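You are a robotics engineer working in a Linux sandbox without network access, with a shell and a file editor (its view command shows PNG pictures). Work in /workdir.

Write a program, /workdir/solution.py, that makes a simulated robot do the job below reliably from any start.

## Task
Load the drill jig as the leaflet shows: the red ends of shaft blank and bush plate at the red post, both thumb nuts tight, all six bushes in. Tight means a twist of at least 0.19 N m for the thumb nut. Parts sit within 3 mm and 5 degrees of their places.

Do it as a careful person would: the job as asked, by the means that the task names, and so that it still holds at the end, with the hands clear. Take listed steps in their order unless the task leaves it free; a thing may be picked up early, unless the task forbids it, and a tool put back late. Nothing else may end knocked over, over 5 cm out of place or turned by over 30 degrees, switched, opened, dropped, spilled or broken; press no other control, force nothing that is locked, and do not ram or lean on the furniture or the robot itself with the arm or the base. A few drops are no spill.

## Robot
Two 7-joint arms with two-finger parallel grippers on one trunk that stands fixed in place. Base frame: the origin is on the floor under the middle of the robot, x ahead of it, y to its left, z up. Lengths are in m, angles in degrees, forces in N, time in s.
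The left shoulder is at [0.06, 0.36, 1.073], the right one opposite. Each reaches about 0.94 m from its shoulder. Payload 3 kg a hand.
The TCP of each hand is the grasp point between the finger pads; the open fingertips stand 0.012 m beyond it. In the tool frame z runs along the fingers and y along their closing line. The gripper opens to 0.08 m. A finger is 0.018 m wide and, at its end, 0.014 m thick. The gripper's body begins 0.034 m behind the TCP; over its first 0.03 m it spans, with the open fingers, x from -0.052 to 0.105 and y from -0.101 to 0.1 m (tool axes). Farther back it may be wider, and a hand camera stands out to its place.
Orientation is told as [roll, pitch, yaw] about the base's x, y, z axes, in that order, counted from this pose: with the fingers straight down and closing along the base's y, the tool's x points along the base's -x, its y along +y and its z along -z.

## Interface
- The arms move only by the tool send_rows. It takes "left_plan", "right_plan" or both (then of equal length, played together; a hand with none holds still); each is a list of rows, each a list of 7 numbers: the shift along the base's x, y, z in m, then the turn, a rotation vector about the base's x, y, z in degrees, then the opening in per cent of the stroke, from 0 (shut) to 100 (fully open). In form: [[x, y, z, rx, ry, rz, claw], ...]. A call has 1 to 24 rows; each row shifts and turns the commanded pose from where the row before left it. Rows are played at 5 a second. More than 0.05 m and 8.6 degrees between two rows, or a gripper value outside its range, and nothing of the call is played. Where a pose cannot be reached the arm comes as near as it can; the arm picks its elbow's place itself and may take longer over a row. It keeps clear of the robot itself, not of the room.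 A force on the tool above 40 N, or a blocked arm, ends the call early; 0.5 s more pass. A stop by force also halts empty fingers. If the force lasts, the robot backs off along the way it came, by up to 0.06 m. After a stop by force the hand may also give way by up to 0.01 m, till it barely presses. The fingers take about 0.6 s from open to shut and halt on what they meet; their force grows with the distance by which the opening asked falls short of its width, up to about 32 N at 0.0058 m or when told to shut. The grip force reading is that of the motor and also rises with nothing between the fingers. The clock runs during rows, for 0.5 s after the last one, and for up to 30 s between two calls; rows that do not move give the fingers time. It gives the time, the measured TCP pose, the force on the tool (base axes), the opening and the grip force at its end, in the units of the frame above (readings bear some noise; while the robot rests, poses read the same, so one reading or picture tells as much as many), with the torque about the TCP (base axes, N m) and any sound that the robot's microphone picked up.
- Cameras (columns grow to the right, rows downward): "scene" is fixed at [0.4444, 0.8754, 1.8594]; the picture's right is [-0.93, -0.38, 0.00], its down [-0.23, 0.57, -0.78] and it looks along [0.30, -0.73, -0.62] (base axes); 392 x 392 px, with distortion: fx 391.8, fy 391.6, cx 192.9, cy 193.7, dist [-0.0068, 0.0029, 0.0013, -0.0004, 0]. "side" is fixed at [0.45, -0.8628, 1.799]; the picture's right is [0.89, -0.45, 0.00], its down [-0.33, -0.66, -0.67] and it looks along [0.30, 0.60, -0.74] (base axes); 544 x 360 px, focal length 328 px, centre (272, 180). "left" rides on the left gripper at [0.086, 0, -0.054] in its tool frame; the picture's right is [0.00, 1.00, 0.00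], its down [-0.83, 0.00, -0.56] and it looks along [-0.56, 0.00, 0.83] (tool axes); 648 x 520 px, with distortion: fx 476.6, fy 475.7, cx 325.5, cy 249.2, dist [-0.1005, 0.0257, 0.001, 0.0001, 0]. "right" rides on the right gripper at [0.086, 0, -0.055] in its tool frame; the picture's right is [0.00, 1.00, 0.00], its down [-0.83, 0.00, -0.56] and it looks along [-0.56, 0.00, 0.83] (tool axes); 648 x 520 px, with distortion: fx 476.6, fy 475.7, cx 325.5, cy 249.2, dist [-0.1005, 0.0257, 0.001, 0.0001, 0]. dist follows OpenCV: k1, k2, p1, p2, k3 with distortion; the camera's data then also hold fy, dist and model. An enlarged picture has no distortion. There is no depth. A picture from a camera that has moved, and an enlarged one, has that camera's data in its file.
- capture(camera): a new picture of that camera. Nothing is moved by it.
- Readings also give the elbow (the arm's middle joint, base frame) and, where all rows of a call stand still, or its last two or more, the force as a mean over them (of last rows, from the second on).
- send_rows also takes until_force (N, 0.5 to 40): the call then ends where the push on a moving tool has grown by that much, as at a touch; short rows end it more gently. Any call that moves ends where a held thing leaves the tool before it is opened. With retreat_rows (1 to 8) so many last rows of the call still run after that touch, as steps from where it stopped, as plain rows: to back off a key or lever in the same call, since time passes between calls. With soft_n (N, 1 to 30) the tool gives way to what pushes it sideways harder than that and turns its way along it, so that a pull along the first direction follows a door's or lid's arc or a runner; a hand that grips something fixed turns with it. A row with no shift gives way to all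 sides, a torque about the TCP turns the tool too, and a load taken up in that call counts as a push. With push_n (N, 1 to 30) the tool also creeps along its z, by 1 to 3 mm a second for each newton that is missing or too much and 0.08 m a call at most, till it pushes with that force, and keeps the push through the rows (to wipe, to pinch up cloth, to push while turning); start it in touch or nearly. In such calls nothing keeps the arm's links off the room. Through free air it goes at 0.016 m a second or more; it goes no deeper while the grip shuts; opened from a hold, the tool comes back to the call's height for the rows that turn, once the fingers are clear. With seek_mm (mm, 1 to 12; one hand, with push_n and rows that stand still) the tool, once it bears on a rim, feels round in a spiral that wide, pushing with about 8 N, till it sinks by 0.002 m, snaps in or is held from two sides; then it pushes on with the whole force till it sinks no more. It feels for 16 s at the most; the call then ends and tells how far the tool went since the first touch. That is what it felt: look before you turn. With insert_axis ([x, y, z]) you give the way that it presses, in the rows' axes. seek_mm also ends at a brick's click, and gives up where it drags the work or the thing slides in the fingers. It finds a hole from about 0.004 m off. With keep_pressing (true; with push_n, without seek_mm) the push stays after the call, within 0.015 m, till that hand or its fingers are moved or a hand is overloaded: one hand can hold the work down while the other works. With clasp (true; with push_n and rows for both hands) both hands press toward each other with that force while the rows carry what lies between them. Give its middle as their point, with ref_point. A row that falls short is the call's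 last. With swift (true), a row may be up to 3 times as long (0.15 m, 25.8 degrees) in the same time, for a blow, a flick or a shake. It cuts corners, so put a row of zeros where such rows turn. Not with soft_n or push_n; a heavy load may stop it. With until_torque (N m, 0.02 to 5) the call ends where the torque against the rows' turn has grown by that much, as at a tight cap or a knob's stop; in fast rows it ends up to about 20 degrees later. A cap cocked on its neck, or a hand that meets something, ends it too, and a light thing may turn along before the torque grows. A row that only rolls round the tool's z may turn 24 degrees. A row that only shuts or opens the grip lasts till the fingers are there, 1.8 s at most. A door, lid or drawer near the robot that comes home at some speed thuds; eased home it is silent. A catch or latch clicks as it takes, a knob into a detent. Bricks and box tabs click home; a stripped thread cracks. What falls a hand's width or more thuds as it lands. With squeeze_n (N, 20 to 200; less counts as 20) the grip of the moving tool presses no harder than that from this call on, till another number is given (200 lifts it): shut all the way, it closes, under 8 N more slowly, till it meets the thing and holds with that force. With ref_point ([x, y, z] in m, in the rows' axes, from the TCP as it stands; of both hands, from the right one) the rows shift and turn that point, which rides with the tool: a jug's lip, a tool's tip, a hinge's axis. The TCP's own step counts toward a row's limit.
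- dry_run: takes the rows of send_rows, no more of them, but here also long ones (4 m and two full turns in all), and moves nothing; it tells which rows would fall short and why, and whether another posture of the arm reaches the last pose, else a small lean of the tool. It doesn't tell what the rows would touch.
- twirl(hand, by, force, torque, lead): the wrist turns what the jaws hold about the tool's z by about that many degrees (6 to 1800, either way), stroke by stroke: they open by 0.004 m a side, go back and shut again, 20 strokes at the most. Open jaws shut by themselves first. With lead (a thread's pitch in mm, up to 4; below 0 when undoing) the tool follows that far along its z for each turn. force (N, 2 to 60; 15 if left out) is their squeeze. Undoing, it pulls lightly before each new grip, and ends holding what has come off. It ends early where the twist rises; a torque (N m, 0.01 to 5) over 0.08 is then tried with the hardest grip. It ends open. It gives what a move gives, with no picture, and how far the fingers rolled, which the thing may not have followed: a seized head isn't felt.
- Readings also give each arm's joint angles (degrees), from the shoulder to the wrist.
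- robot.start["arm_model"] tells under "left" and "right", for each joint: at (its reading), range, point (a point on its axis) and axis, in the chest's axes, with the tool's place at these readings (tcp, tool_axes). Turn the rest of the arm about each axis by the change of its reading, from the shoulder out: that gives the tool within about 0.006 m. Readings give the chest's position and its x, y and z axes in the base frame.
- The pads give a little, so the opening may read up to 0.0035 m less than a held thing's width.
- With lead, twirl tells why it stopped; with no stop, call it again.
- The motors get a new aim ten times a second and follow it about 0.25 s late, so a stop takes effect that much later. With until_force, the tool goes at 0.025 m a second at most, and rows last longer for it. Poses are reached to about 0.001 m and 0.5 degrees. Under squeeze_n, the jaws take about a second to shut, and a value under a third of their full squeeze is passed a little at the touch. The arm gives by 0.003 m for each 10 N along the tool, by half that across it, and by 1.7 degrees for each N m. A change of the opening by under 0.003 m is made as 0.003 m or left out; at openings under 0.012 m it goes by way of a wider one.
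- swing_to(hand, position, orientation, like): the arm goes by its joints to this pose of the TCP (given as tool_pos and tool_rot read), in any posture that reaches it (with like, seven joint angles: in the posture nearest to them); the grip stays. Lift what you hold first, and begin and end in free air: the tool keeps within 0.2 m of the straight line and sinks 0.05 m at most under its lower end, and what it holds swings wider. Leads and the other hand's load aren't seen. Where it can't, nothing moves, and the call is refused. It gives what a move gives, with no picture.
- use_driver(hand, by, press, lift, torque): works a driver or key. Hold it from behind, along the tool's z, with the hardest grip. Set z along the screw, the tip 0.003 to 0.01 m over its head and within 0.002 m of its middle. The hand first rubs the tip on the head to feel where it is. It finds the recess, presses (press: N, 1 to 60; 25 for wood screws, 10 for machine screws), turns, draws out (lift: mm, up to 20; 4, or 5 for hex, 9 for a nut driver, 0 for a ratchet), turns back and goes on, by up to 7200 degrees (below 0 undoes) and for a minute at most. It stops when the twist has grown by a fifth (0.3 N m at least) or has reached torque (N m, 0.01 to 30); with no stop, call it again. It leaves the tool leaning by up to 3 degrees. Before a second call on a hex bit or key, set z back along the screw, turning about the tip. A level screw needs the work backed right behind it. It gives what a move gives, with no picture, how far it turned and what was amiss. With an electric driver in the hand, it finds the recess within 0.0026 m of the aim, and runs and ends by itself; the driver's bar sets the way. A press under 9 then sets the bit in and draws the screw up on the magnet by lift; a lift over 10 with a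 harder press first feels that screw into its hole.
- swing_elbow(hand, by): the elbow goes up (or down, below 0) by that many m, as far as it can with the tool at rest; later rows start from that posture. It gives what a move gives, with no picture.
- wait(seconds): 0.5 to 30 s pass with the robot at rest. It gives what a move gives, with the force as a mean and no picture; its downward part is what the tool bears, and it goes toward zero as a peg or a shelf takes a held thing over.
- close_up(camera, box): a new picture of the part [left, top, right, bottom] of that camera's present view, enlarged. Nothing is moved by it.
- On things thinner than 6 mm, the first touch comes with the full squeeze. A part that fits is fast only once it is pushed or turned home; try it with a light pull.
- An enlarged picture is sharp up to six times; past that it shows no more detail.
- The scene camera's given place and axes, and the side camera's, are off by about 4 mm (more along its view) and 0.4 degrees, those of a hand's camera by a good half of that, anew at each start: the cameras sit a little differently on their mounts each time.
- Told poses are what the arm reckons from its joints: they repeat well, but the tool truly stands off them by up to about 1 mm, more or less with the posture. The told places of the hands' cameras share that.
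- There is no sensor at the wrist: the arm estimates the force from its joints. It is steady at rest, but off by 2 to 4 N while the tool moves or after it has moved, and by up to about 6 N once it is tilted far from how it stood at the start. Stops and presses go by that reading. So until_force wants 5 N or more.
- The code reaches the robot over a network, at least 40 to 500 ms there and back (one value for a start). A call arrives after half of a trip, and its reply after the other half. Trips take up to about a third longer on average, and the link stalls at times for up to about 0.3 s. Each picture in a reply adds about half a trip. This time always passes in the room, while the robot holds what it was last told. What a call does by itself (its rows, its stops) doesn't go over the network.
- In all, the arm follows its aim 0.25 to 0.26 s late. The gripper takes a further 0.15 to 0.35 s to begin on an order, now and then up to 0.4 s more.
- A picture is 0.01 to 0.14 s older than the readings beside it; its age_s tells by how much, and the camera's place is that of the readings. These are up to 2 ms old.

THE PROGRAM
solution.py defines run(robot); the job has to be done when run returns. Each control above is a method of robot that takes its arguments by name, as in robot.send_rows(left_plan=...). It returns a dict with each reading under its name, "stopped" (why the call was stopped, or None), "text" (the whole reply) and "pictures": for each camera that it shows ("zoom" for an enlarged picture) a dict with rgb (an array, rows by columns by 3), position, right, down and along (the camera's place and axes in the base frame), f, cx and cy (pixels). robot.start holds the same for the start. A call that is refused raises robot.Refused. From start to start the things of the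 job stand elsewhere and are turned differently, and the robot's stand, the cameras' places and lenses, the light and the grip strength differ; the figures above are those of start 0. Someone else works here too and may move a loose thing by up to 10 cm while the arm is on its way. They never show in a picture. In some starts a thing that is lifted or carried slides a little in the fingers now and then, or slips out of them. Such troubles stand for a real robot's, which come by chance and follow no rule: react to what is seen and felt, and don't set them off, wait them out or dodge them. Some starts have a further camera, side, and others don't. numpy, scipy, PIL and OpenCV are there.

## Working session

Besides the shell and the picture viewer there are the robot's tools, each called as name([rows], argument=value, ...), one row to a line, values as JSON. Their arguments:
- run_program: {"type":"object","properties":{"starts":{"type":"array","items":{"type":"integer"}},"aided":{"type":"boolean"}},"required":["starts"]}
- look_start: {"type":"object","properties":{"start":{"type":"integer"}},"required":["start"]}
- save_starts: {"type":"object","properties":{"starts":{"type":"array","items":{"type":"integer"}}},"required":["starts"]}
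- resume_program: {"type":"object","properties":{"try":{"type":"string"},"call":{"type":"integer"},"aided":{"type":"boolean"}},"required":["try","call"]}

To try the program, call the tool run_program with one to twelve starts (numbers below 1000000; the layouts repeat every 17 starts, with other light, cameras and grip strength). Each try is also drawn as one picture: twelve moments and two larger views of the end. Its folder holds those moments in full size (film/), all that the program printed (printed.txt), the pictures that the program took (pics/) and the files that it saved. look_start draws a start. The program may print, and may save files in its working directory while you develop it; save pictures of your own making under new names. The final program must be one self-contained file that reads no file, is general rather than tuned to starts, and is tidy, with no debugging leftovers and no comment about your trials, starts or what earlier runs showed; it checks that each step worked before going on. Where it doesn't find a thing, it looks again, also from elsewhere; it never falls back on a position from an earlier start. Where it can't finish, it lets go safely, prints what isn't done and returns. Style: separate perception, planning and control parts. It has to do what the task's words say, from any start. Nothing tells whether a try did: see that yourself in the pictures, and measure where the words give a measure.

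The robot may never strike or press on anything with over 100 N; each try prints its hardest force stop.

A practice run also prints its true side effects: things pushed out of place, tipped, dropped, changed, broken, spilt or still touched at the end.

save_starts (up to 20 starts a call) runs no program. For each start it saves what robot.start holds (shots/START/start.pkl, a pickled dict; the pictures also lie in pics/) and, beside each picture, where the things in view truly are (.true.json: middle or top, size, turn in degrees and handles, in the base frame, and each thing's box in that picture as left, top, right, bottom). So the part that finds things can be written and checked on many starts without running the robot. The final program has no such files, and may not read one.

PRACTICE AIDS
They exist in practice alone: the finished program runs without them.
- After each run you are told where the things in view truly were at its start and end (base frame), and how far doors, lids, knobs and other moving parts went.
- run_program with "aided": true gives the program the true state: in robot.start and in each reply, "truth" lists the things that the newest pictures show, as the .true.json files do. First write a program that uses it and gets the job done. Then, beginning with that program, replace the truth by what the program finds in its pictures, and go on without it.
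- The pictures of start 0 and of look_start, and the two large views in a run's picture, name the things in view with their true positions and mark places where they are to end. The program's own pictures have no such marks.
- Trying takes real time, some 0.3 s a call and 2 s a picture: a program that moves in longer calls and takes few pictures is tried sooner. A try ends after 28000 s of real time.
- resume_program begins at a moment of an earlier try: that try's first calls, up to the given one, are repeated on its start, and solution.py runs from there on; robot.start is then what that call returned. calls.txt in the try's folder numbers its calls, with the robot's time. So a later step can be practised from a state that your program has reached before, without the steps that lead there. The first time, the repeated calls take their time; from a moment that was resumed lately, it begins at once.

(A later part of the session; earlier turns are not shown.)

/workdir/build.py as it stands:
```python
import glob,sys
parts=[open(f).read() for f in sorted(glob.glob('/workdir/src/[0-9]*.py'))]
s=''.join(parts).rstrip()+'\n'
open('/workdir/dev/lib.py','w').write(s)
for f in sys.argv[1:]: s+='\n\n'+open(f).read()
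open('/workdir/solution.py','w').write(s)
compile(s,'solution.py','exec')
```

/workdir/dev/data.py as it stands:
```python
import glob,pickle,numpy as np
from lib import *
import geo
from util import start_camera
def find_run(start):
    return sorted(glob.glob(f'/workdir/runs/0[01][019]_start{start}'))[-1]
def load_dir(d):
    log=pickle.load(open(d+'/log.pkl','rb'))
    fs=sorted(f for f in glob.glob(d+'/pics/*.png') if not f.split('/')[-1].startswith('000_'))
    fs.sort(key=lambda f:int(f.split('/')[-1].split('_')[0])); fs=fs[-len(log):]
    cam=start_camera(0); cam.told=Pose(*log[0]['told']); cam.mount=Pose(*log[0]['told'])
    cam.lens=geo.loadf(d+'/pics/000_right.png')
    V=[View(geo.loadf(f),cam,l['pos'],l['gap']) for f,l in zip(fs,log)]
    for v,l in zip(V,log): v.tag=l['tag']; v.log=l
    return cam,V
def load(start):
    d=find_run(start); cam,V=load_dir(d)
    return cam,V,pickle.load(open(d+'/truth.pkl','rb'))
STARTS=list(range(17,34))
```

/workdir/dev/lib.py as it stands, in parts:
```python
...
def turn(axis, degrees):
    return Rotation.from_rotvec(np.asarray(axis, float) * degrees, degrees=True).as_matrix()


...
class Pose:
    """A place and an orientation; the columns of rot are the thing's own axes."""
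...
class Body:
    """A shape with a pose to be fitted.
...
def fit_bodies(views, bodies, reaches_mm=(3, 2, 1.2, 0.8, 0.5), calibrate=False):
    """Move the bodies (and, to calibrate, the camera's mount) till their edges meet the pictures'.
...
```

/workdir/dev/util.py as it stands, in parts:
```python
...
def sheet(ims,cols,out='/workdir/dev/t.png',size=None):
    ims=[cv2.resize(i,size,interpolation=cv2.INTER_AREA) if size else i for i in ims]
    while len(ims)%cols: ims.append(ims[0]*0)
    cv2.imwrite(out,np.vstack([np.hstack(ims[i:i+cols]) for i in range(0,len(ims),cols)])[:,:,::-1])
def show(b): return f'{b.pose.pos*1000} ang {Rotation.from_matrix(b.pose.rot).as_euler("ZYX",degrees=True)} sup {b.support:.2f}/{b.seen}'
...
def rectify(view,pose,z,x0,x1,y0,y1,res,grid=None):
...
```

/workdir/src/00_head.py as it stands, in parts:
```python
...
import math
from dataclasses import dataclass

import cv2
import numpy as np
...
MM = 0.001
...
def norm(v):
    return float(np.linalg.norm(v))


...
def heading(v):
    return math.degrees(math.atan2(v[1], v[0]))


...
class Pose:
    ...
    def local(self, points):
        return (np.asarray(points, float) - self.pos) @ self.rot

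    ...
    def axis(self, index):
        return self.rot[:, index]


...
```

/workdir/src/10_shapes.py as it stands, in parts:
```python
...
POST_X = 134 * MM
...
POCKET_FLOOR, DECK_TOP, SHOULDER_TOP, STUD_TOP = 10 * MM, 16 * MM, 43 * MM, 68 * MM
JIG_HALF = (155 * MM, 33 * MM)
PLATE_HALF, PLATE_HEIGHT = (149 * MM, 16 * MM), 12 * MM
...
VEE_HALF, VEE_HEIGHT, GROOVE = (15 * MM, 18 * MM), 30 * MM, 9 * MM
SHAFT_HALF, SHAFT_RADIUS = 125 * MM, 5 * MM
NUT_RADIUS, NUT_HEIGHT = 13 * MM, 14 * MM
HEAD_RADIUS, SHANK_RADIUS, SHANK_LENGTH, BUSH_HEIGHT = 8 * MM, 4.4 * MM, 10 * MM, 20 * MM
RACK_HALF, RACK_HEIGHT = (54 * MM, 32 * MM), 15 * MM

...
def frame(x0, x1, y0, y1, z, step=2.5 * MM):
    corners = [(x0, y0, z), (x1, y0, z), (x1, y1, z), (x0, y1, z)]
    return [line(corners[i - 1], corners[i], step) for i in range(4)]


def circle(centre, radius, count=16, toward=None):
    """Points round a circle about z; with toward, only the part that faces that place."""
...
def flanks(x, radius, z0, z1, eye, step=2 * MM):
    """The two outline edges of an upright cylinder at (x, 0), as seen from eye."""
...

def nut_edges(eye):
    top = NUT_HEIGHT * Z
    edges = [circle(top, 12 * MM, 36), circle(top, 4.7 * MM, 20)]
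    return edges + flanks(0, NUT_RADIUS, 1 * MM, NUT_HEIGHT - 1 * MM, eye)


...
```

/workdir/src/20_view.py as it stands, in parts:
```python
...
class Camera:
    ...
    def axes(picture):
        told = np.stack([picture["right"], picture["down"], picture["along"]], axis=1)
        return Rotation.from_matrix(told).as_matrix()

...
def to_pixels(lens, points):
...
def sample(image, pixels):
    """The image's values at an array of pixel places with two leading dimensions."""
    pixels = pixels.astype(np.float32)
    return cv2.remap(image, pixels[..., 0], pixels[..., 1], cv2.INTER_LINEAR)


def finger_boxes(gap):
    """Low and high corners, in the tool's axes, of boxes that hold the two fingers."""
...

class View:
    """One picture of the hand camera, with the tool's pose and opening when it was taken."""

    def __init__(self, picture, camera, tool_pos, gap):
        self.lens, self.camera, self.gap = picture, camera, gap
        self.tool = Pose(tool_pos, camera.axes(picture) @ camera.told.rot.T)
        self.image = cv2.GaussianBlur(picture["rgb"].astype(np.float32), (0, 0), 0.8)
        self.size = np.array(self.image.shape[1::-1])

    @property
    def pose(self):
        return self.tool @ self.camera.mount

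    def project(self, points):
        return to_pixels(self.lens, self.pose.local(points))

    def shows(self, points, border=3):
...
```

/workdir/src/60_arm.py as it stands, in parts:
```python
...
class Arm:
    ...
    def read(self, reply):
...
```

View /workdir/dev/t.png

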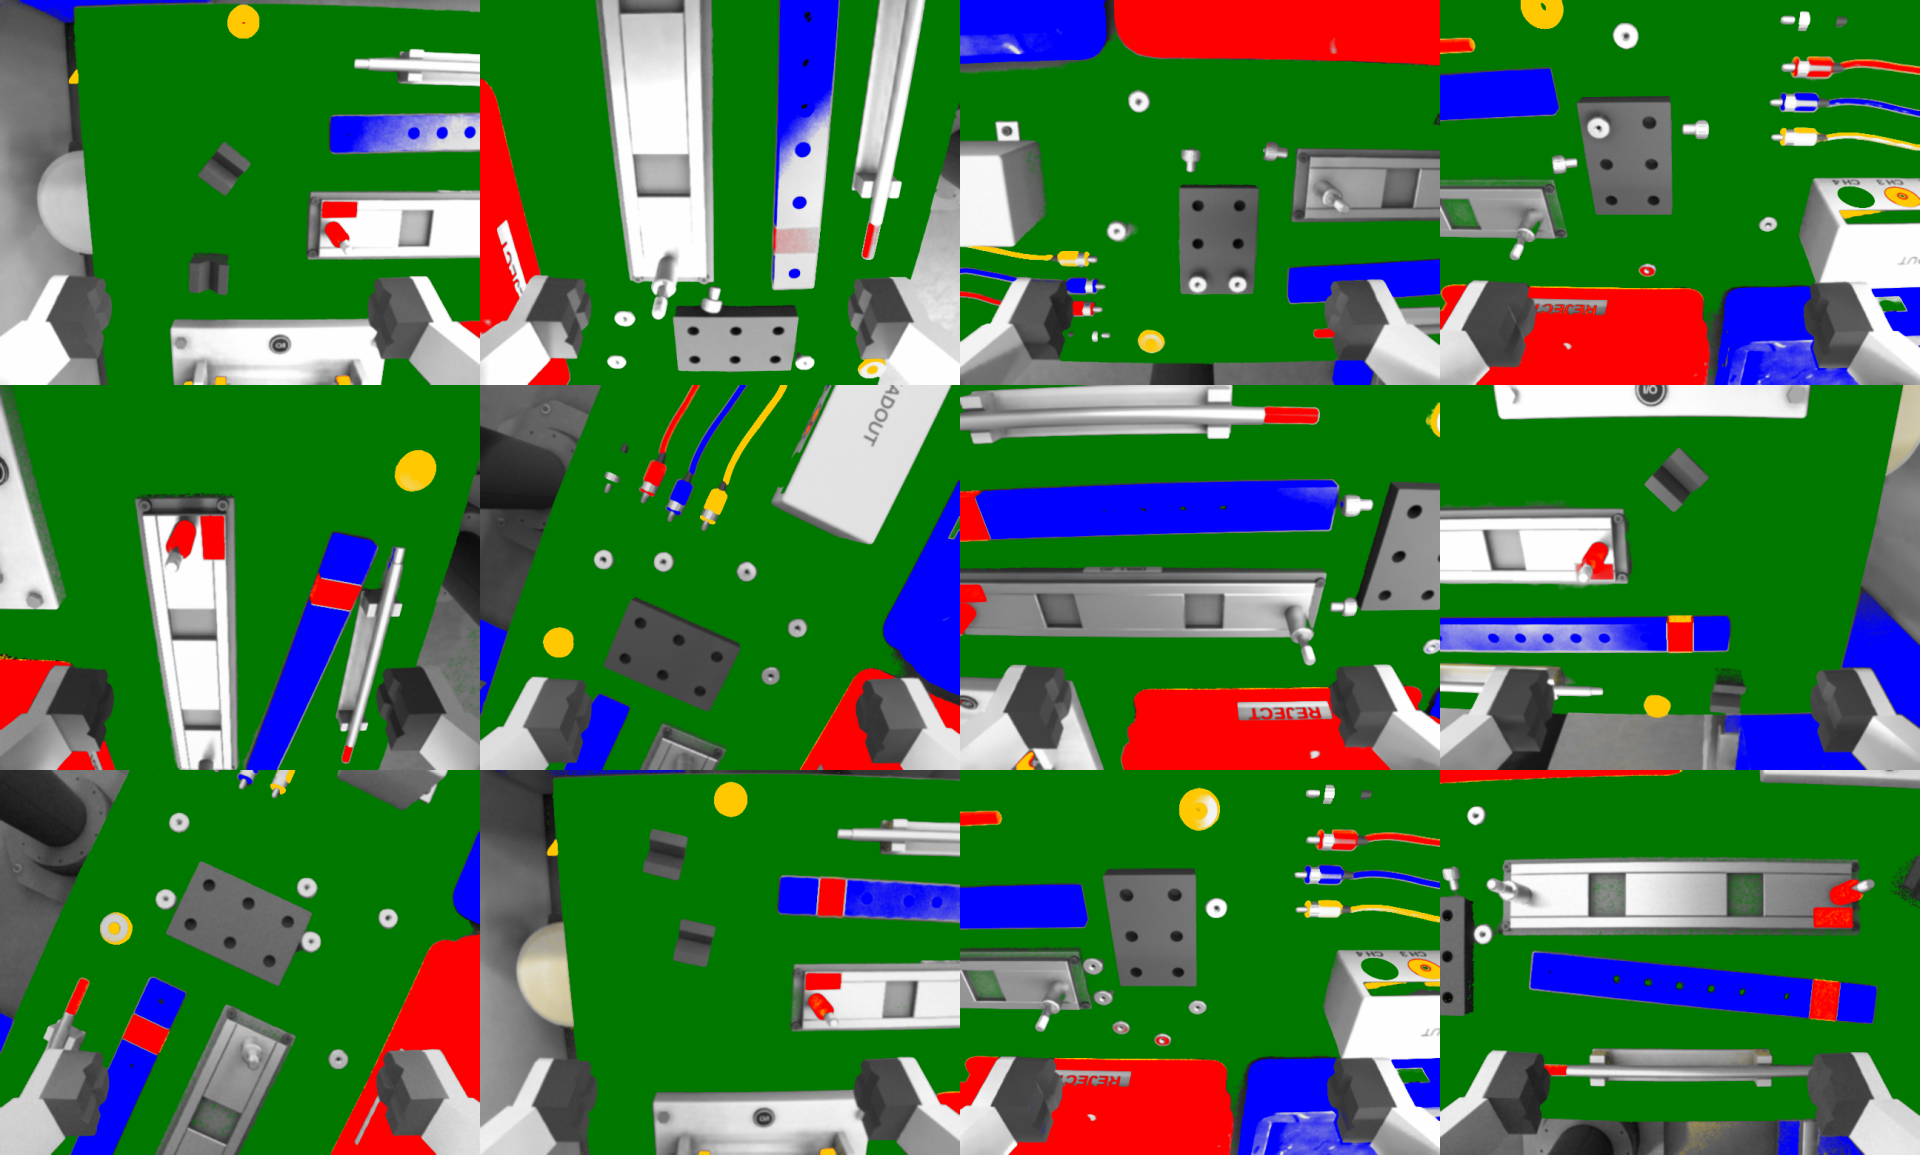

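```bash
cd /workdir/dev && cat > v4.py <<'EOF'
# measure rack, cradle and bush against rectified pictures
from util import *; import data,sys
cam,V,T=data.load(17)
sh=[t for t in T if t['name']=='shaft blank'][0]; pt=[t for t in T if t['name']=='bush plate'][0]
jig=Body(jig_edges,Pose([sh['centre'][0]+.148,sh['centre'][1],.8],turn(Z,-90)),[.01,.01,.01,0,0,3]); pl=Body(plate_edges,Pose([*pt['centre'][:2],.8],turn(Z,pt['yaw'])),[.01,.01,.01,0,0,3])
fit_bodies(V[1:12],[jig,pl],(6,5,4,3,2,1.2,.8,.5),calibrate=True); print(show(jig),show(pl),cam.mount.pos*1000)
P=Pose([0.552,-0.026,0.8])
a=rectify(V[10],P,.015,-.07,.07,-.05,.05,.0002,.01); b=rectify(V[5],P,.015,-.07,.07,-.05,.05,.0002,.01)
P=Pose([0.474,-0.23,0.8],turn(Z,90))
c=rectify(V[4],P,.026,-.0,.14,-.05,.05,.0002,.01); d=rectify(V[7],P,.026,-.0,.14,-.05,.05,.0002,.01)
sheet([a,b,c,d],2)
EOF
python3 v4.py
```

```text
[ 622.01 -230.22  798.91] ang [-90.01   0.     0.  ] sup 0.64/1393 [ 540.68 -266.6   799.36] ang [-85.2   0.    0. ] sup 0.93/1264 [ 85.23   0.04 -54.91]
```

View /workdir/dev/t.png

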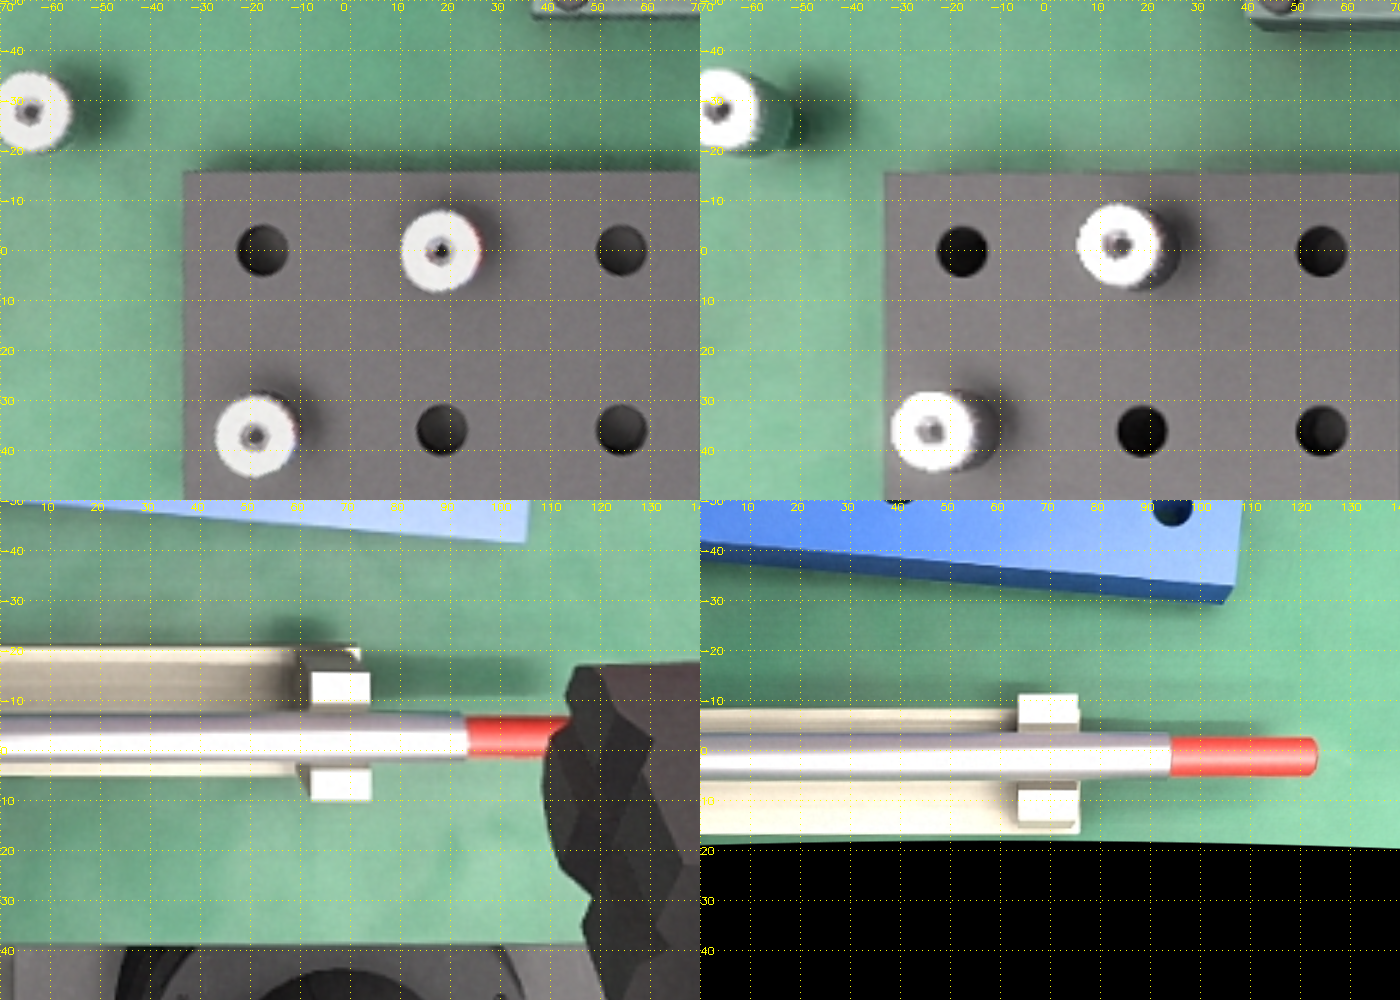

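```bash
cd /workdir && python3 - <<'EOF'
import re
s=open('src/10_shapes.py').read()
s=s.replace("RACK_HALF, RACK_HEIGHT = (54 * MM, 32 * MM), 15 * MM","RACK_HALF, RACK_HEIGHT = (52 * MM, 34 * MM), 15 * MM\nRACK_HOLES = [(x * MM, y * MM) for x in (-36, 0, 36) for y in (-18, 18)]")
i=s.index("def nut_edges(eye):")
s=s[:i]+'''def rack_edges(eye):
    (x, y), z = RACK_HALF, RACK_HEIGHT
    return frame(-x, x, -y, y, z, 5 * MM) + [circle((*hole, z), 5.1 * MM, 10) for hole in RACK_HOLES]


def face_edges(z, radii, side, eye):
    """Circles on a round thing's end face, which looks up (side 1) or down (side -1)."""
    if side * (eye[2] - z) < 0.1 * norm(eye):
        return [circle(z * Z, radii[0], 32, eye)]
    return [circle(z * Z, radius, max(12, round(4 * radius / MM))) for radius in radii]


def nut_edges(eye):
    edges = flanks(0, NUT_RADIUS, 1 * MM, NUT_HEIGHT - 1 * MM, eye)
    side = 1 if eye[2] > NUT_HEIGHT / 2 else -1
    return edges + face_edges(NUT_HEIGHT * (1 + side) / 2, (12 * MM, 4.7 * MM), side, eye)


def bush_edges(eye):
    edges = flanks(0, HEAD_RADIUS, SHANK_LENGTH + 1 * MM, BUSH_HEIGHT - 1 * MM, eye, 1 * MM)
    edges += face_edges(BUSH_HEIGHT, (7.3 * MM, 3 * MM), 1, eye)
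    rise = (eye[2] - SHANK_LENGTH) / max(norm(eye[:2]), 1e-6)
    bare = SHANK_LENGTH - 1 * MM - max(rise, 0) * 6.7 * MM
    if bare > 3 * MM:
        edges += flanks(0, SHANK_RADIUS, 1 * MM, bare, eye, 1 * MM)
    if rise < 1.2:
        edges += face_edges(0, (3.7 * MM,), -1, eye) + face_edges(SHANK_LENGTH, (7.4 * MM,), -1, eye)
    return edges


def spread(low, high, step):
    return np.linspace(low, high, math.ceil((high - low) / step) + 1)


def block(low, high, step=1.4 * MM):
    """Points on the faces of a box."""
    points = np.stack(np.meshgrid(*map(spread, low, high, [step] * 3)), axis=-1).reshape(-1, 3)
    return points[np.any((points == low) | (points == high), axis=1)]


def disc(radius, inner=0.0, step=1.4 * MM):
    rings = [circle(0 * Z, r, max(1, math.ceil(2 * np.pi * r / step)))[0] for r in spread(inner, radius, step)]
    return np.vstack(rings)


def drum(radius, z0, z1, step=1.4 * MM):
    """Points on the faces of an upright cylinder."""
    face, rim = disc(radius, 0, step), disc(radius, radius, step)
    return np.vstack([face + z0 * Z, face + z1 * Z] + [rim + z * Z for z in spread(z0, z1, step)])


def slab(half, height):
    return block((-half[0], -half[1], 0), (*half, height))


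def jig_skin():
    post = np.vstack([drum(8 * MM, DECK_TOP, SHOULDER_TOP), drum(4 * MM, SHOULDER_TOP, STUD_TOP)])
    return np.vstack([slab(JIG_HALF, DECK_TOP), post + POST_X * X, post - POST_X * X])


def cradle_skin():
    """The cradle on which the shaft waits, in the shaft's own axes."""
    boxes = [((-76, -14, -19), (76, 14, -12)), ((63, -14, -12), (76, 14, 3)), ((-76, -14, -12), (-63, 14, 3))]
    return np.vstack([block(*np.array(box) * MM) for box in boxes])


@dataclass(eq=False)
class Kind:
    """What is known of a kind of thing.

    rests lists the ways it can lie on the bench, the usual one first: each as its axes and the
    height of its middle. spins are the turns about its own z that leave it as it was.
    """
    name: str
    edges: object
    skin: np.ndarray
    middle: np.ndarray
    rests: list
    spins: tuple = (0,)


UPRIGHT, HEAD_DOWN, ANY_SPIN = np.eye(3), turn(Y, 180), tuple(range(0, 360, 10))
JIG = Kind("jig", jig_edges, jig_skin(), DECK_TOP / 2 * Z, [(UPRIGHT, DECK_TOP / 2)])
RACK = Kind("rack", rack_edges, slab(RACK_HALF, RACK_HEIGHT), RACK_HEIGHT / 2 * Z,
            [(UPRIGHT, RACK_HEIGHT / 2)], (0, 180))
PLATE = Kind("bush plate", plate_edges, slab(PLATE_HALF, PLATE_HEIGHT), PLATE_HEIGHT / 2 * Z,
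             [(UPRIGHT, PLATE_HEIGHT / 2)])
SHAFT = Kind("shaft blank", shaft_edges, drum(SHAFT_RADIUS, -SHAFT_HALF, SHAFT_HALF) @ turn(Y, 90).T, 0 * Z,
             [(UPRIGHT, 19 * MM), (UPRIGHT, SHAFT_RADIUS)])
VEE = Kind("vee block", vee_edges, slab(VEE_HALF, VEE_HEIGHT), VEE_HEIGHT / 2 * Z,
           [(UPRIGHT, VEE_HEIGHT / 2), (turn(X, 90), VEE_HALF[1]), (turn(Y, 90), VEE_HALF[0]),
            (HEAD_DOWN, VEE_HEIGHT / 2)], (0, 180))
NUT = Kind("thumb nut", nut_edges, drum(NUT_RADIUS, 0, NUT_HEIGHT), NUT_HEIGHT / 2 * Z,
           [(UPRIGHT, NUT_HEIGHT / 2), (turn(Y, 90), NUT_RADIUS)], ANY_SPIN)
BUSH = Kind("drill bush", bush_edges,
            np.vstack([drum(SHANK_RADIUS, 0, SHANK_LENGTH), drum(HEAD_RADIUS, SHANK_LENGTH, BUSH_HEIGHT)]),
            BUSH_HEIGHT / 2 * Z,
            [(UPRIGHT, BUSH_HEIGHT / 2), (turn(Y, 90), HEAD_RADIUS), (turn(Y, 69), 7.4 * MM),
             (HEAD_DOWN, BUSH_HEIGHT / 2)], ANY_SPIN)
'''
open('src/10_shapes.py','w').write(s)
s=open('src/20_view.py').read()
s=s.replace('''class View:
    """One picture''','''BENCH, RED, BLUE, BRASS, PLAIN, DARK, BRIGHT = range(7)


def colour_classes(image):
    """For each pixel, from 0 to 1: is it the bench's green, red, blue, brass, none of these, and so on."""
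    red, green, blue = np.moveaxis(image + 4, 2, 0)

    def lead(value, rival, least, full):
        return np.clip(((value - rival) / value - least) / (full - least), 0, 1)

    greenness = 1 - np.maximum(red, blue) / green
    on_bench = greenness > 0.12
    usual, level = (np.median(greenness[on_bench]), np.median(green[on_bench])) if on_bench.any() else (0.2, 150)
    bench = lead(green, np.maximum(red, blue), 0.35 * usual, 0.6 * usual)
    reds = lead(red, np.maximum(green, blue), 0.25, 0.4)
    blues = lead(blue, np.maximum(red, green), 0.12, 0.22)
    brass = lead(np.minimum(red, green), blue, 0.15, 0.3) * (1 - bench) * (1 - reds)
    plain = 1 - np.maximum.reduce([bench, reds, blues, brass])
    bright = np.clip((np.minimum(red, green) / level - 0.8) / 0.35, 0, 1)
    return np.stack([bench, reds, blues, brass, plain, plain * (1 - bright), plain * bright], axis=2)


class View:
    """One picture''')
s=s.replace('''    def project(self, points):
        return to_pixels(self.lens, self.pose.local(points))
''','''    @cached_property
    def colours(self):
        """The colour classes and, as a last layer, where the picture shows more than a finger."""
        clear = np.ones(self.image.shape[:2], np.float32)
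        for box in finger_boxes(self.gap):
            corners = to_pixels(self.lens, self.camera.mount.local(block(*box, 20 * MM)))
            cv2.fillConvexPoly(clear, cv2.convexHull(corners.astype(np.int32)), 0)
        clear = cv2.erode(clear, np.ones((9, 9)))[..., None]
        return np.concatenate([colour_classes(self.image) * clear, clear], axis=2).astype(np.float32)

    def project(self, points):
        return to_pixels(self.lens, self.pose.local(points))
''')
s=s.replace('''    return cv2.remap(image, pixels[..., 0], pixels[..., 1], cv2.INTER_LINEAR)
''','''    return cv2.remap(image, pixels[..., 0], pixels[..., 1], cv2.INTER_LINEAR)
''')
open('src/20_view.py','w').write(s)
s=open('src/00_head.py').read()
s=s.replace("from dataclasses import dataclass\n","from dataclasses import dataclass\nfrom functools import cached_property\n")
open('src/00_head.py','w').write(s)
EOF
cat > src/30_survey.py <<'EOF'


# ======================================================================================
# Perception: plans of the bench, and finding things in them
# ======================================================================================

CELL = 2 * MM
TALLEST = 100 * MM


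class Grid:
    """Square cells over a part of the bench."""

    def __init__(self, low, high, cell=CELL):
        self.low, self.cell = np.array(low[:2], float), cell
        self.shape = tuple(np.round((np.array(high[:2]) - self.low) / cell).astype(int) + 1)
        self.places = self.low + cell * np.stack(np.indices(self.shape), axis=-1)

    def at_height(self, z):
        return np.dstack([self.places, np.full(self.shape, z)]).astype(np.float32)

    def cells_of(self, points):
        """An index of the cells under these points; those outside count to the rim."""
        cells = np.clip(np.rint((points[..., :2] - self.low) / self.cell), 0, np.array(self.shape) - 1)
        return cells[..., 0].astype(int), cells[..., 1].astype(int)


def colours_at(views, points):
    """The colour classes at these points as a mean over the views, and how many views show each."""
    total = sum(sample(view.colours, view.project(points)) for view in views)
    return total[..., :-1] / np.maximum(total[..., -1:], 0.5), total[..., -1]


def level_of_best_focus(views, grid, levels):
    """The height at which two views agree best on where the bench is bare."""
    def mismatch(z):
        first, second = (sample(view.colours, view.project(grid.at_height(z))) for view in views)
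        both = (first[..., -1] > 0.99) & (second[..., -1] > 0.99)
        return np.abs(first - second)[both, BENCH].mean() if both.sum() > 1000 else 1.0
    return min(levels, key=mismatch)


def carve_heights(views, grid, bench_z):
    """How high things may stand on each cell: space through which a view sees bare bench is empty."""
    heights = np.zeros(grid.shape, np.float32)
    for height in np.arange(0, TALLEST, 3 * MM):
        colours, count = colours_at(views, grid.at_height(bench_z + height))
        empty = colours[..., BENCH] * count > np.clip(0.25 * count, 0.6, 1.5)
        if height == 0:
            bare = empty
        standing = heights > height - 2 * MM if height > VEE_HEIGHT else True
        heights[~empty & standing] = height + 2 * MM
    front, right = np.percentile(np.argwhere(bare), 0.1, axis=0).astype(int) + 2
    heights[:front], heights[:, :right] = 0, 0
    return heights


def patch(x0, x1, y0, y1):
    return block((x0 * MM, y0 * MM, 0), (x1 * MM, y1 * MM, 0))


def ring(inner, outer):
    return disc(outer * MM, inner * MM)


def surround(x, y, near, far):
    """A band round a rectangle of these half sizes (mm)."""
    points = patch(-x - far, x + far, -y - far, y + far)
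    return points[np.any(np.abs(points[:, :2]) > np.array([x + near, y + near]) * MM, axis=1)]


# What each kind looks like from above: heights at which to look, the step in yaw, the least
# score that counts, and a list of weight, colour class and region.
PATTERNS = {
    JIG: ((16,), 2, 0.6, [(0.35, PLAIN, patch(-145, 105, -25, 25)), (0.35, RED, patch(114, 143, -25, -13)),
                          (0.3, BENCH, surround(155, 33, 5, 12))]),
    PLATE: ((12,), 1.5, 0.5, [(0.4, BLUE, patch(-147, 90, -14, 14)), (0.3, RED, patch(94, 114, -14, 14)),
                              (0.3, BENCH, surround(149, 16, 3, 8))]),
    SHAFT: ((19, 5), 1.5, 0.6, [(0.3, PLAIN, patch(-123, 92, -3, 3)), (0.4, RED, patch(97, 123, -2, 2)),
                                (0.3, BENCH, surround(15, 4, 3, 8) + 110 * MM * X)]),
    RACK: ((15,), 3, 0.6, [(0.6, DARK, patch(-50, 50, -32, 32)), (0.4, BENCH, surround(52, 34, 4, 10))]),
    VEE: ((30,), 15, 0.6, [(0.6, DARK, patch(-13, 13, -16, 16)), (0.4, BENCH, surround(15, 18, 8, 14))]),
    NUT: ((14,), 360, 0.35, [(0.8, BRASS, ring(0, 11)), (0.3, BRIGHT, ring(6, 11)), (-0.8, BRASS, ring(17, 21)),
                             (0.2, BENCH, ring(17, 21))]),
    BUSH: ((20, 25, 12), 360, 0.25, [(1, BRIGHT, ring(0, 7)), (-1, BRIGHT, ring(12, 15)),
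                                     (-1, BRASS, ring(0, 15))]),
}


def match_pattern(kind, views, grid, bench_z, most):
    """The likeliest places of a kind of thing, best first, each as a pose on the bench."""
    heights, yaw_step, least, regions = PATTERNS[kind]
    half = math.ceil(max(np.linalg.norm(points, axis=1).max() for *_, points in regions) / grid.cell)
    stencil = Grid(-half * grid.cell * np.ones(2), half * grid.cell * np.ones(2), grid.cell)
    best, best_yaw = np.zeros(grid.shape), np.zeros(grid.shape)
    for height in heights:
        colours, _ = colours_at(views, grid.at_height(bench_z + height * MM))
        for yaw in np.arange(0, 360 / min(len(kind.spins), 2), yaw_step):
            score = 0
            for weight, colour, points in regions:
                kernel = np.zeros(stencil.shape, np.float32)
                np.add.at(kernel, stencil.cells_of(points @ turn(Z, yaw).T), weight / len(points))
                score += cv2.filter2D(colours[..., colour], -1, kernel, borderType=cv2.BORDER_CONSTANT)
            best_yaw[score > best] = yaw
            best = np.maximum(best, score)
    found = []
    while len(found) < most and best.max() > least:
        cell = np.unravel_index(best.argmax(), grid.shape)
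        found.append(Pose([*grid.places[cell], bench_z], turn(Z, best_yaw[cell])))
        found[-1].score = best.max()
        best[np.linalg.norm(grid.places - grid.places[cell], axis=2) < max(0.7 * half * grid.cell, 14 * MM)] = 0
    return found
EOF
python3 build.py dev/exp_base.py dev/exp4.py; cd dev; cat > v5.py <<'EOF'
from util import *; import data,sys,time
for s in data.STARTS:
    cam,V,T=data.load(s); t0=time.time()
    sh=[t for t in T if t['name']=='shaft blank'][0]; pt=[t for t in T if t['name']=='bush plate'][0]
    g=Grid((0.3,-0.65),(0.95,0.15),3*MM)
    lv=level_of_best_focus([V[0],V[1]],g,np.arange(.7,.9,.004))
    J=match_pattern(JIG,V[:1],g,.8,2); P=match_pattern(PLATE,V[:1],g,.8,2)
    print(s,round(lv,3),'J',[(j.pos[:2]*1000-[sh['centre'][0]*1000+148,sh['centre'][1]*1000],round(heading(j.axis(0))),round(j.score,2)) for j in J],'P',[((j.pos[:2]-pt['centre'][:2])*1000,round(heading(j.axis(0))-pt['yaw']),round(j.score,2)) for j in P],round(time.time()-t0,1))
EOF
python3 v5.py 2>&1 | sed 's/array//g; s/np.float64//g'
```

```text
17 0.8 J [(([-1., -0.]), -90, (1.0)), (([ 122., -114.]), 90, (0.75))] P [(([-1.,  0.]), 0, (0.97)), (([   8., -207.]), 175, (0.56))] 3.3
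18 0.804 J [(([-2., -1.]), -90, (0.99)), (([115., -73.]), 100, (0.69))] P [(([-3., -3.]), 1, (0.6)), (([   3., -117.]), -179, (0.53))] 3.1
19 0.804 J [(([ 4., -0.]), -90, (0.99)), (([ 130., -120.]), 90, (0.76))] P [(([ 4., -1.]), 0, (0.94)), (([   1., -208.]), 182, (0.59))] 3.1
20 0.796 J [(([-0.,  2.]), -90, (0.99)), (([  39., -115.]), -178, (0.7))] P [(([-1.,  0.]), 1, (0.92)), (([   5., -207.]), 178, (0.59))] 3.2
21 0.808 J [(([-0., -6.]), -90, (0.99)), (([ 150., -120.]), 114, (0.71))] P [(([-2., -5.]), 0, (0.78)), (([   7., -212.]), 181, (0.63))] 3.2
22 0.816 J [(([2., 2.]), -90, (0.99)), (([ 122., -118.]), -164, (0.73))] P [(([3., 1.]), 0, (0.94)), (([  -3., -206.]), 180, (0.55))] 3.0
23 0.812 J [(([-4., -0.]), -90, (0.96)), (([110., -93.]), 98, (0.73))] P [(([-5., -1.]), 1, (0.81)), (([  10., -208.]), 179, (0.61))] 3.1
24 0.808 J [(([-3.,  3.]), -90, (0.98)), (([123., -99.]), 94, (0.73))] P [(([-4.,  2.]), 0, (0.72)), (([ -40., -202.]), 183, (0.61))] 3.3
25 0.812 J [(([-1., -4.]), -90, (0.99)), (([ 119., -121.]), -164, (0.72))] P [(([ 1., -3.]), 0, (0.93)), (([   1., -210.]), 180, (0.63))] 3.3
26 0.812 J [(([1., 2.]), -90, (1.0)), (([ 130., -124.]), 88, (0.77))] P [(([0., 1.]), 0, (0.98)), (([  18., -206.]), 184, (0.59))] 3.2
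27 0.804 J [(([4., 3.]), -90, (1.0)), (([ 130., -117.]), 92, (0.77))] P [(([2., 3.]), 1, (0.96)), (([   2., -204.]), 181, (0.61))] 3.2
28 0.804 J [(([-3.,  3.]), -90, (0.99)), (([  54., -105.]), -178, (0.74))] P [(([-2.,  1.]), 0, (0.98)), (([  19., -206.]), 180, (0.62))] 3.3
29 0.812 J [(([-3., -2.]), -90, (0.99)), (([ -9., 217.]), -2, (0.73))] P [(([-3., -2.]), 0, (0.97)), (([  -3., -116.]), -180, (0.57))] 3.2
30 0.804 J [(([-4., -1.]), -90, (0.99)), (([  38., -118.]), -170, (0.73))] P [(([-3.,  1.]), 0, (0.94)), (([ -24., -206.]), 180, (0.58))] 3.1
31 0.808 J [(([-4., -1.]), -90, (1.0)), (([  47., -112.]), -174, (0.74))] P [(([-4., -1.]), 0, (0.92)), (([   2., -208.]), 180, (0.59))] 3.2
32 0.82 J [(([-7., -4.]), -90, (0.98)), (([  35., -121.]), -168, (0.73))] P [(([-5., -4.]), 1, (0.92)), (([  -8., -214.]), 181, (0.57))] 3.3
33 0.804 J [(([-2., -3.]), -90, (0.99)), (([ 121., -111.]), 96, (0.73))] P [(([-2., -2.]), -1, (0.91)), (([ -2., 112.]), 179, (0.53))] 3.2
```

```bash
cd /workdir && python3 - <<'EOF'
s=open('src/30_survey.py').read()
a=s.index("def level_of_best_focus"); b=s.index("def carve_heights")
s=s[:a]+'''def bench_level(views, grid, levels):
    """The bench's height: the views agree best on the outlines of things about a centimetre over it."""
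    def blur(z):
        colours, count = colours_at(views, grid.at_height(z + 10 * MM))
        bench = colours[count > 1.9, BENCH]
        return (bench * (1 - bench)).mean() if len(bench) > 1000 else 1.0
    return min(levels, key=blur)


'''+s[b:]
open('src/30_survey.py','w').write(s)
EOF
python3 build.py dev/exp_base.py dev/exp4.py; cd dev; cat > v6.py <<'EOF'
from util import *; import data,sys,time,pickle
out={}
for s in data.STARTS:
    cam,V,T=data.load(s); t0=time.time()
    sh=[t for t in T if t['name']=='shaft blank'][0]; pt=[t for t in T if t['name']=='bush plate'][0]
    g=Grid((0.3,-0.65),(0.95,0.15),3*MM)
    lv=bench_level([V[0],V[1]],g,np.arange(.7,.9,.004))
    J=match_pattern(JIG,V[:1],g,lv,1)[0]
    S=V[1:12]
    lv2=bench_level(S,Grid(J.pos-[.1,.16,0],J.pos+[.06,.16,0]),lv+np.arange(-.03,.03,.002))
    g=Grid(J.pos-[.25,.25,0],J.pos+[.2,.25,0],3*MM)
    J=match_pattern(JIG,S,g,lv2,1)[0]; P=match_pattern(PLATE,S,g,lv2,2)
    jig=Body(jig_edges,J,[.01,.01,.01,0,0,3]); pl=Body(plate_edges,P[0],[.01,.01,.01,0,0,3])
    fit_bodies(S,[jig,pl],(6,5,4,3,2,1.2,.8,.5),calibrate=True)
    print(s,round(lv,3),round(lv2,3),[round(float(p.score),2) for p in P],show(jig),'|',(pl.pose.pos-pt['centre'])*1000+[0,0,6],round(pl.support,2),(cam.mount.pos-cam.told.pos)*1000,round(time.time()-t0,1))
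    out[s]=((cam.mount.pos,cam.mount.rot),(jig.pose.pos,jig.pose.rot),(pl.pose.pos,pl.pose.rot))
pickle.dump(out,open('cal.pkl','wb'))
EOF
python3 v6.py 2>&1 | sed 's/array//g; s/np.float64//g'
```

```text
17 0.796 0.796 [0.92, 0.53] [ 622.01 -230.22  798.91] ang [-90.01   0.     0.  ] sup 0.65/1394 | [-0.32 -0.6  -0.65] 0.93 [ 0.03 -1.37  0.29] 4.2
18 0.792 0.798 [0.71, 0.52] [ 721.33 -280.46  798.79] ang [-89.95   0.     0.  ] sup 0.53/1392 | [-0.43 -0.3   0.  ] 0.72 [ 1.39  0.93 -2.02] 4.1
19 0.796 0.804 [0.92, 0.53] [ 572.59 -229.35  800.56] ang [-89.94   0.     0.  ] sup 0.59/1367 | [0.75 0.99 1.  ] 0.9 [2.79 0.04 1.62] 4.1
20 0.792 0.798 [0.94, 0.52] [ 668.44 -279.31  800.13] ang [-88.34   0.     0.  ] sup 0.33/1397 | [-0.    0.94  0.54] 0.78 [ 3.53  0.64 -3.08] 4.1
21 0.804 0.798 [0.76] [ 672.47 -229.66  799.41] ang [-90.   0.   0.] sup 0.59/1361 | [ 0.72  0.65 -0.  ] 0.91 [-1.49  4.04  3.09] 4.2
22 0.804 0.804 [0.87, 0.52] [ 622.52 -280.42  800.06] ang [-89.96   0.     0.  ] sup 0.54/1370 | [ 0.98 -0.98  0.77] 0.61 [ 2.79 -2.24  1.25] 4.2
23 0.808 0.796 [0.85, 0.53] [ 621.39 -229.78  797.95] ang [-90.01   0.     0.  ] sup 0.51/1369 | [-0.81  0.27 -1.02] 0.61 [-3.48 -0.69  7.25] 4.0
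24 0.8 0.794 [0.91, 0.53] [ 671.12 -228.5   798.81] ang [-89.9   0.    0. ] sup 0.56/1388 | [-0.89  1.31 -0.6 ] 0.89 [-1.59 -1.3   1.27] 4.3
25 0.804 0.8 [0.9, 0.53] [ 621.24 -279.76  798.36] ang [-89.93   0.     0.  ] sup 0.59/1364 | [-1.19  0.34 -0.8 ] 0.93 [-0.32  0.37  2.48] 4.1
26 0.804 0.8 [0.93, 0.53] [ 571.94 -279.85  799.56] ang [-89.97   0.     0.  ] sup 0.62/1368 | [-0.2   0.2   0.06] 0.91 [-1.12 -2.41  4.2 ] 4.1
27 0.792 0.804 [0.91, 0.53] [ 572.26 -229.3   797.93] ang [-89.95   0.     0.  ] sup 0.50/1373 | [-0.04  1.06 -1.18] 0.72 [ 0.71 -0.52  4.42] 4.2
28 0.792 0.796 [0.96, 0.53] [ 672.13 -230.39  799.54] ang [-90.03   0.     0.  ] sup 0.62/1400 | [ 0.62 -0.66  0.13] 0.85 [-0.23  0.79 -2.52] 4.1
29 0.808 0.798 [0.94, 0.53] [ 671.75 -329.95  799.02] ang [-90.   0.   0.] sup 0.58/1375 | [-0.44 -0.25 -0.07] 0.82 [-2.01 -1.39  1.86] 4.0
30 0.796 0.796 [0.95, 0.53] [ 621.67 -279.98  799.28] ang [-90.02   0.     0.  ] sup 0.56/1388 | [-0.24  0.35 -0.15] 0.87 [-0.32  0.93 -1.04] 4.2
31 0.8 0.794 [0.89, 0.53] [ 621.44 -279.05  798.18] ang [-89.93   0.     0.  ] sup 0.58/1394 | [-0.5   0.74 -0.95] 0.77 [-0.42  1.71 -0.1 ] 4.1
32 0.804 0.794 [0.86, 0.52] [ 621.92 -280.1   799.12] ang [-90.01   0.     0.  ] sup 0.55/1373 | [ 0.13 -0.37 -0.36] 0.71 [-2.9   0.41  4.39] 4.3
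33 0.8 0.8 [0.9, 0.53] [ 721.69 -230.57  798.22] ang [-90.08   0.     0.  ] sup 0.54/1382 | [-0.23 -0.28 -0.84] 0.77 [1.39 0.1  0.67] 4.5
```

```bash
cd /workdir/dev; cat > v7.py <<'EOF'
from util import *; import data,sys,time,pickle
out={}
for s in data.STARTS:
    cam,V,T=data.load(s); t0=time.time()
    sh=[t for t in T if t['name']=='shaft blank'][0]; pt=[t for t in T if t['name']=='bush plate'][0]
    J0=np.array([sh['centre'][0]+.148,sh['centre'][1],.8])
    S=V[1:12]
    lv2=bench_level(S,Grid(J0-[.1,.16,0],J0+[.06,.16,0]),.8+np.arange(-.03,.03,.002))
    g=Grid(J0-[.25,.25,0],J0+[.2,.25,0],3*MM)
    J=match_pattern(JIG,S,g,lv2,1)[0]; P=match_pattern(PLATE,S,g,lv2,2)
    jig=Body(jig_edges,J,[.01,.01,.01,0,0,3]); pl=Body(plate_edges,P[0],[.01,.01,.01,0,0,3])
    print(s,round(heading(J.axis(0)),1),end=' ')
    for it in range(3):
        fit_bodies(S,[jig,pl],(6,5,4,3,2,1.2,.8,.5),calibrate=True)
        print('|',(jig.pose.pos-J0)*1000,round(heading(jig.pose.axis(0))+90,2),round(jig.support,2),round(pl.support,2),(cam.mount.pos-cam.told.pos)*1000,end='')
    print()
    out[s]=((cam.mount.pos,cam.mount.rot),(jig.pose.pos,jig.pose.rot),(pl.pose.pos,pl.pose.rot))
pickle.dump(out,open('cal.pkl','wb'))
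EOF
python3 v7.py 2>&1 | sed 's/array//g; s/np.float64//g; s/  */ /g'
```

```text
17 -90.0 | [ 0.01 -0.22 -1.09] -0.01 0.65 0.93 [ 0.02 -1.37 0.29]| [ 0.01 -0.22 -1.09] -0.01 0.64 0.93 [ 0.02 -1.37 0.29]| [ 0.01 -0.22 -1.1 ] -0.01 0.65 0.93 [ 0.02 -1.36 0.28]
18 -90.0 | [-0.67 -0.46 -1.21] 0.05 0.52 0.72 [ 1.38 0.93 -2.03]| [-0.68 -0.46 -1.21] 0.05 0.52 0.72 [ 1.39 0.93 -2.02]| [-0.67 -0.46 -1.22] 0.05 0.52 0.72 [ 1.38 0.94 -2.04]
19 -88.0 | [-2.23 0.54 0.49] 1.27 0.36 0.9 [2.72 0.06 1.75]| [0.59 0.65 0.55] 0.06 0.59 0.9 [2.8 0.04 1.64]| [0.59 0.65 0.55] 0.06 0.59 0.9 [2.8 0.04 1.62]
20 -88.0 | [-3.55 0.68 0.12] 1.65 0.33 0.77 [ 3.53 0.65 -3.08]| [-3.52 0.68 0.15] 1.64 0.33 0.77 [ 3.53 0.65 -3.1 ]| [-3.44 0.69 0.14] 1.61 0.34 0.77 [ 3.53 0.65 -3.13]
21 -90.0 | [ 0.47 0.34 -0.59] -0.0 0.59 0.91 [-1.49 4.04 3.09]| [ 0.47 0.33 -0.59] -0.0 0.59 0.91 [-1.48 4.04 3.09]| [ 0.47 0.34 -0.59] -0.0 0.59 0.91 [-1.48 4.04 3.09]
22 -90.0 | [ 0.51 -0.41 0.06] 0.04 0.54 0.61 [ 2.8 -2.25 1.26]| [ 0.52 -0.41 0.06] 0.04 0.54 0.61 [ 2.79 -2.24 1.25]| [ 0.51 -0.41 0.07] 0.04 0.54 0.61 [ 2.79 -2.24 1.24]
23 -90.0 | [-0.62 0.22 -2.03] -0.01 0.51 0.61 [-3.46 -0.7 7.24]| [-0.61 0.22 -2.06] -0.01 0.51 0.61 [-3.43 -0.68 7.31]| [-0.62 0.23 -2.08] -0.01 0.51 0.61 [-3.41 -0.7 7.33]
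24 -90.0 | [-0.88 1.49 -1.2 ] 0.1 0.56 0.89 [-1.59 -1.31 1.28]| [-0.88 1.49 -1.19] 0.1 0.56 0.89 [-1.59 -1.31 1.27]| [-0.88 1.5 -1.19] 0.1 0.56 0.89 [-1.59 -1.31 1.28]
25 -90.0 | [-0.76 0.24 -1.65] 0.07 0.59 0.93 [-0.32 0.36 2.49]| [-0.76 0.24 -1.66] 0.07 0.6 0.93 [-0.32 0.36 2.49]| [-0.76 0.24 -1.65] 0.07 0.59 0.93 [-0.32 0.36 2.49]
26 -90.0 | [-0.06 0.14 -0.44] 0.03 0.62 0.91 [-1.12 -2.42 4.2 ]| [-0.06 0.15 -0.45] 0.03 0.62 0.91 [-1.12 -2.42 4.2 ]| [-0.06 0.15 -0.45] 0.03 0.62 0.91 [-1.11 -2.42 4.2 ]
27 -88.0 | [-2.68 0.49 -2.11] 1.36 0.34 0.71 [ 0.44 -0.51 3.75]| [ 0.26 0.7 -2.07] 0.05 0.51 0.72 [ 0.71 -0.51 4.42]| [ 0.26 0.69 -2.07] 0.05 0.5 0.72 [ 0.71 -0.51 4.44]
28 -90.0 | [ 0.13 -0.39 -0.46] -0.03 0.62 0.85 [-0.23 0.79 -2.52]| [ 0.13 -0.39 -0.45] -0.03 0.62 0.85 [-0.23 0.79 -2.52]| [ 0.13 -0.39 -0.45] -0.03 0.62 0.85 [-0.23 0.79 -2.52]
29 -90.0 | [-0.26 0.05 -0.98] 0.01 0.58 0.83 [-2. -1.38 1.86]| [-0.25 0.05 -0.98] 0.0 0.58 0.83 [-2. -1.39 1.87]| [-0.26 0.05 -0.98] 0.0 0.58 0.82 [-2. -1.39 1.86]
30 -90.0 | [-0.33 0.02 -0.72] -0.02 0.56 0.87 [-0.33 0.92 -1.03]| [-0.33 0.02 -0.71] -0.02 0.56 0.87 [-0.34 0.93 -1.05]| [-0.33 0.01 -0.72] -0.02 0.56 0.87 [-0.32 0.93 -1.04]
31 -90.0 | [-0.56 0.96 -1.82] 0.07 0.58 0.77 [-0.42 1.72 -0.12]| [-0.57 0.95 -1.82] 0.07 0.58 0.77 [-0.41 1.72 -0.11]| [-0.57 0.96 -1.82] 0.07 0.57 0.77 [-0.42 1.73 -0.1 ]
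32 -90.0 | [-0.08 -0.1 -0.89] -0.01 0.55 0.7 [-2.91 0.41 4.39]| [-0.08 -0.1 -0.87] -0.01 0.55 0.7 [-2.91 0.39 4.39]| [-0.08 -0.1 -0.88] -0.01 0.55 0.7 [-2.9 0.39 4.4 ]
33 -90.0 | [-0.31 -0.57 -1.79] -0.08 0.54 0.77 [1.39 0.1 0.68]| [-0.3 -0.57 -1.78] -0.08 0.54 0.76 [1.38 0.09 0.66]| [-0.31 -0.56 -1.79] -0.08 0.55 0.77 [1.39 0.09 0.67]
```

```bash
cd /workdir/dev; cat >> data.py <<'EOF'
def calibrated(s):
    cam,V,T=load(s); c=pickle.load(open('/workdir/dev/cal.pkl','rb'))[s]; cam.mount=Pose(*c[0])
    return cam,V,T,Pose(*c[1]),Pose(*c[2])
EOF
cat > v8.py <<'EOF'
from util import *; import data,sys,time,pickle
ims=[]
for s in map(int,sys.argv[1:]):
    cam,V,T,J,P=data.calibrated(s); t0=time.time(); S=V[:12]
    g=Grid(J.pos-[.28,.42,0],J.pos+[.22,.48,0])
    H=carve_heights(S,g,J.pos[2]); print(time.time()-t0)
    im=cv2.applyColorMap(np.clip(H/0.1*255,0,255).astype(np.uint8),cv2.COLORMAP_TURBO)[:,:,::-1].copy(); im[H==0]=0
    ims.append(cv2.resize(im[::-1,::-1],None,fx=2,fy=2,interpolation=cv2.INTER_NEAREST))
bar=cv2.applyColorMap(np.tile(np.linspace(0,255,400).astype(np.uint8),(14,1)),cv2.COLORMAP_TURBO)[:,:,::-1]; ims[0][-14:,:400]=bar
for k in range(0,400,40): ims[0][-20:,k]=255
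sheet(ims,2)
EOF
python3 v8.py 17 18 21 28 19 33
```

```text
1.2889766693115234
1.3231966495513916
1.3343427181243896
1.4303150177001953
1.4790451526641846
1.4564452171325684
```

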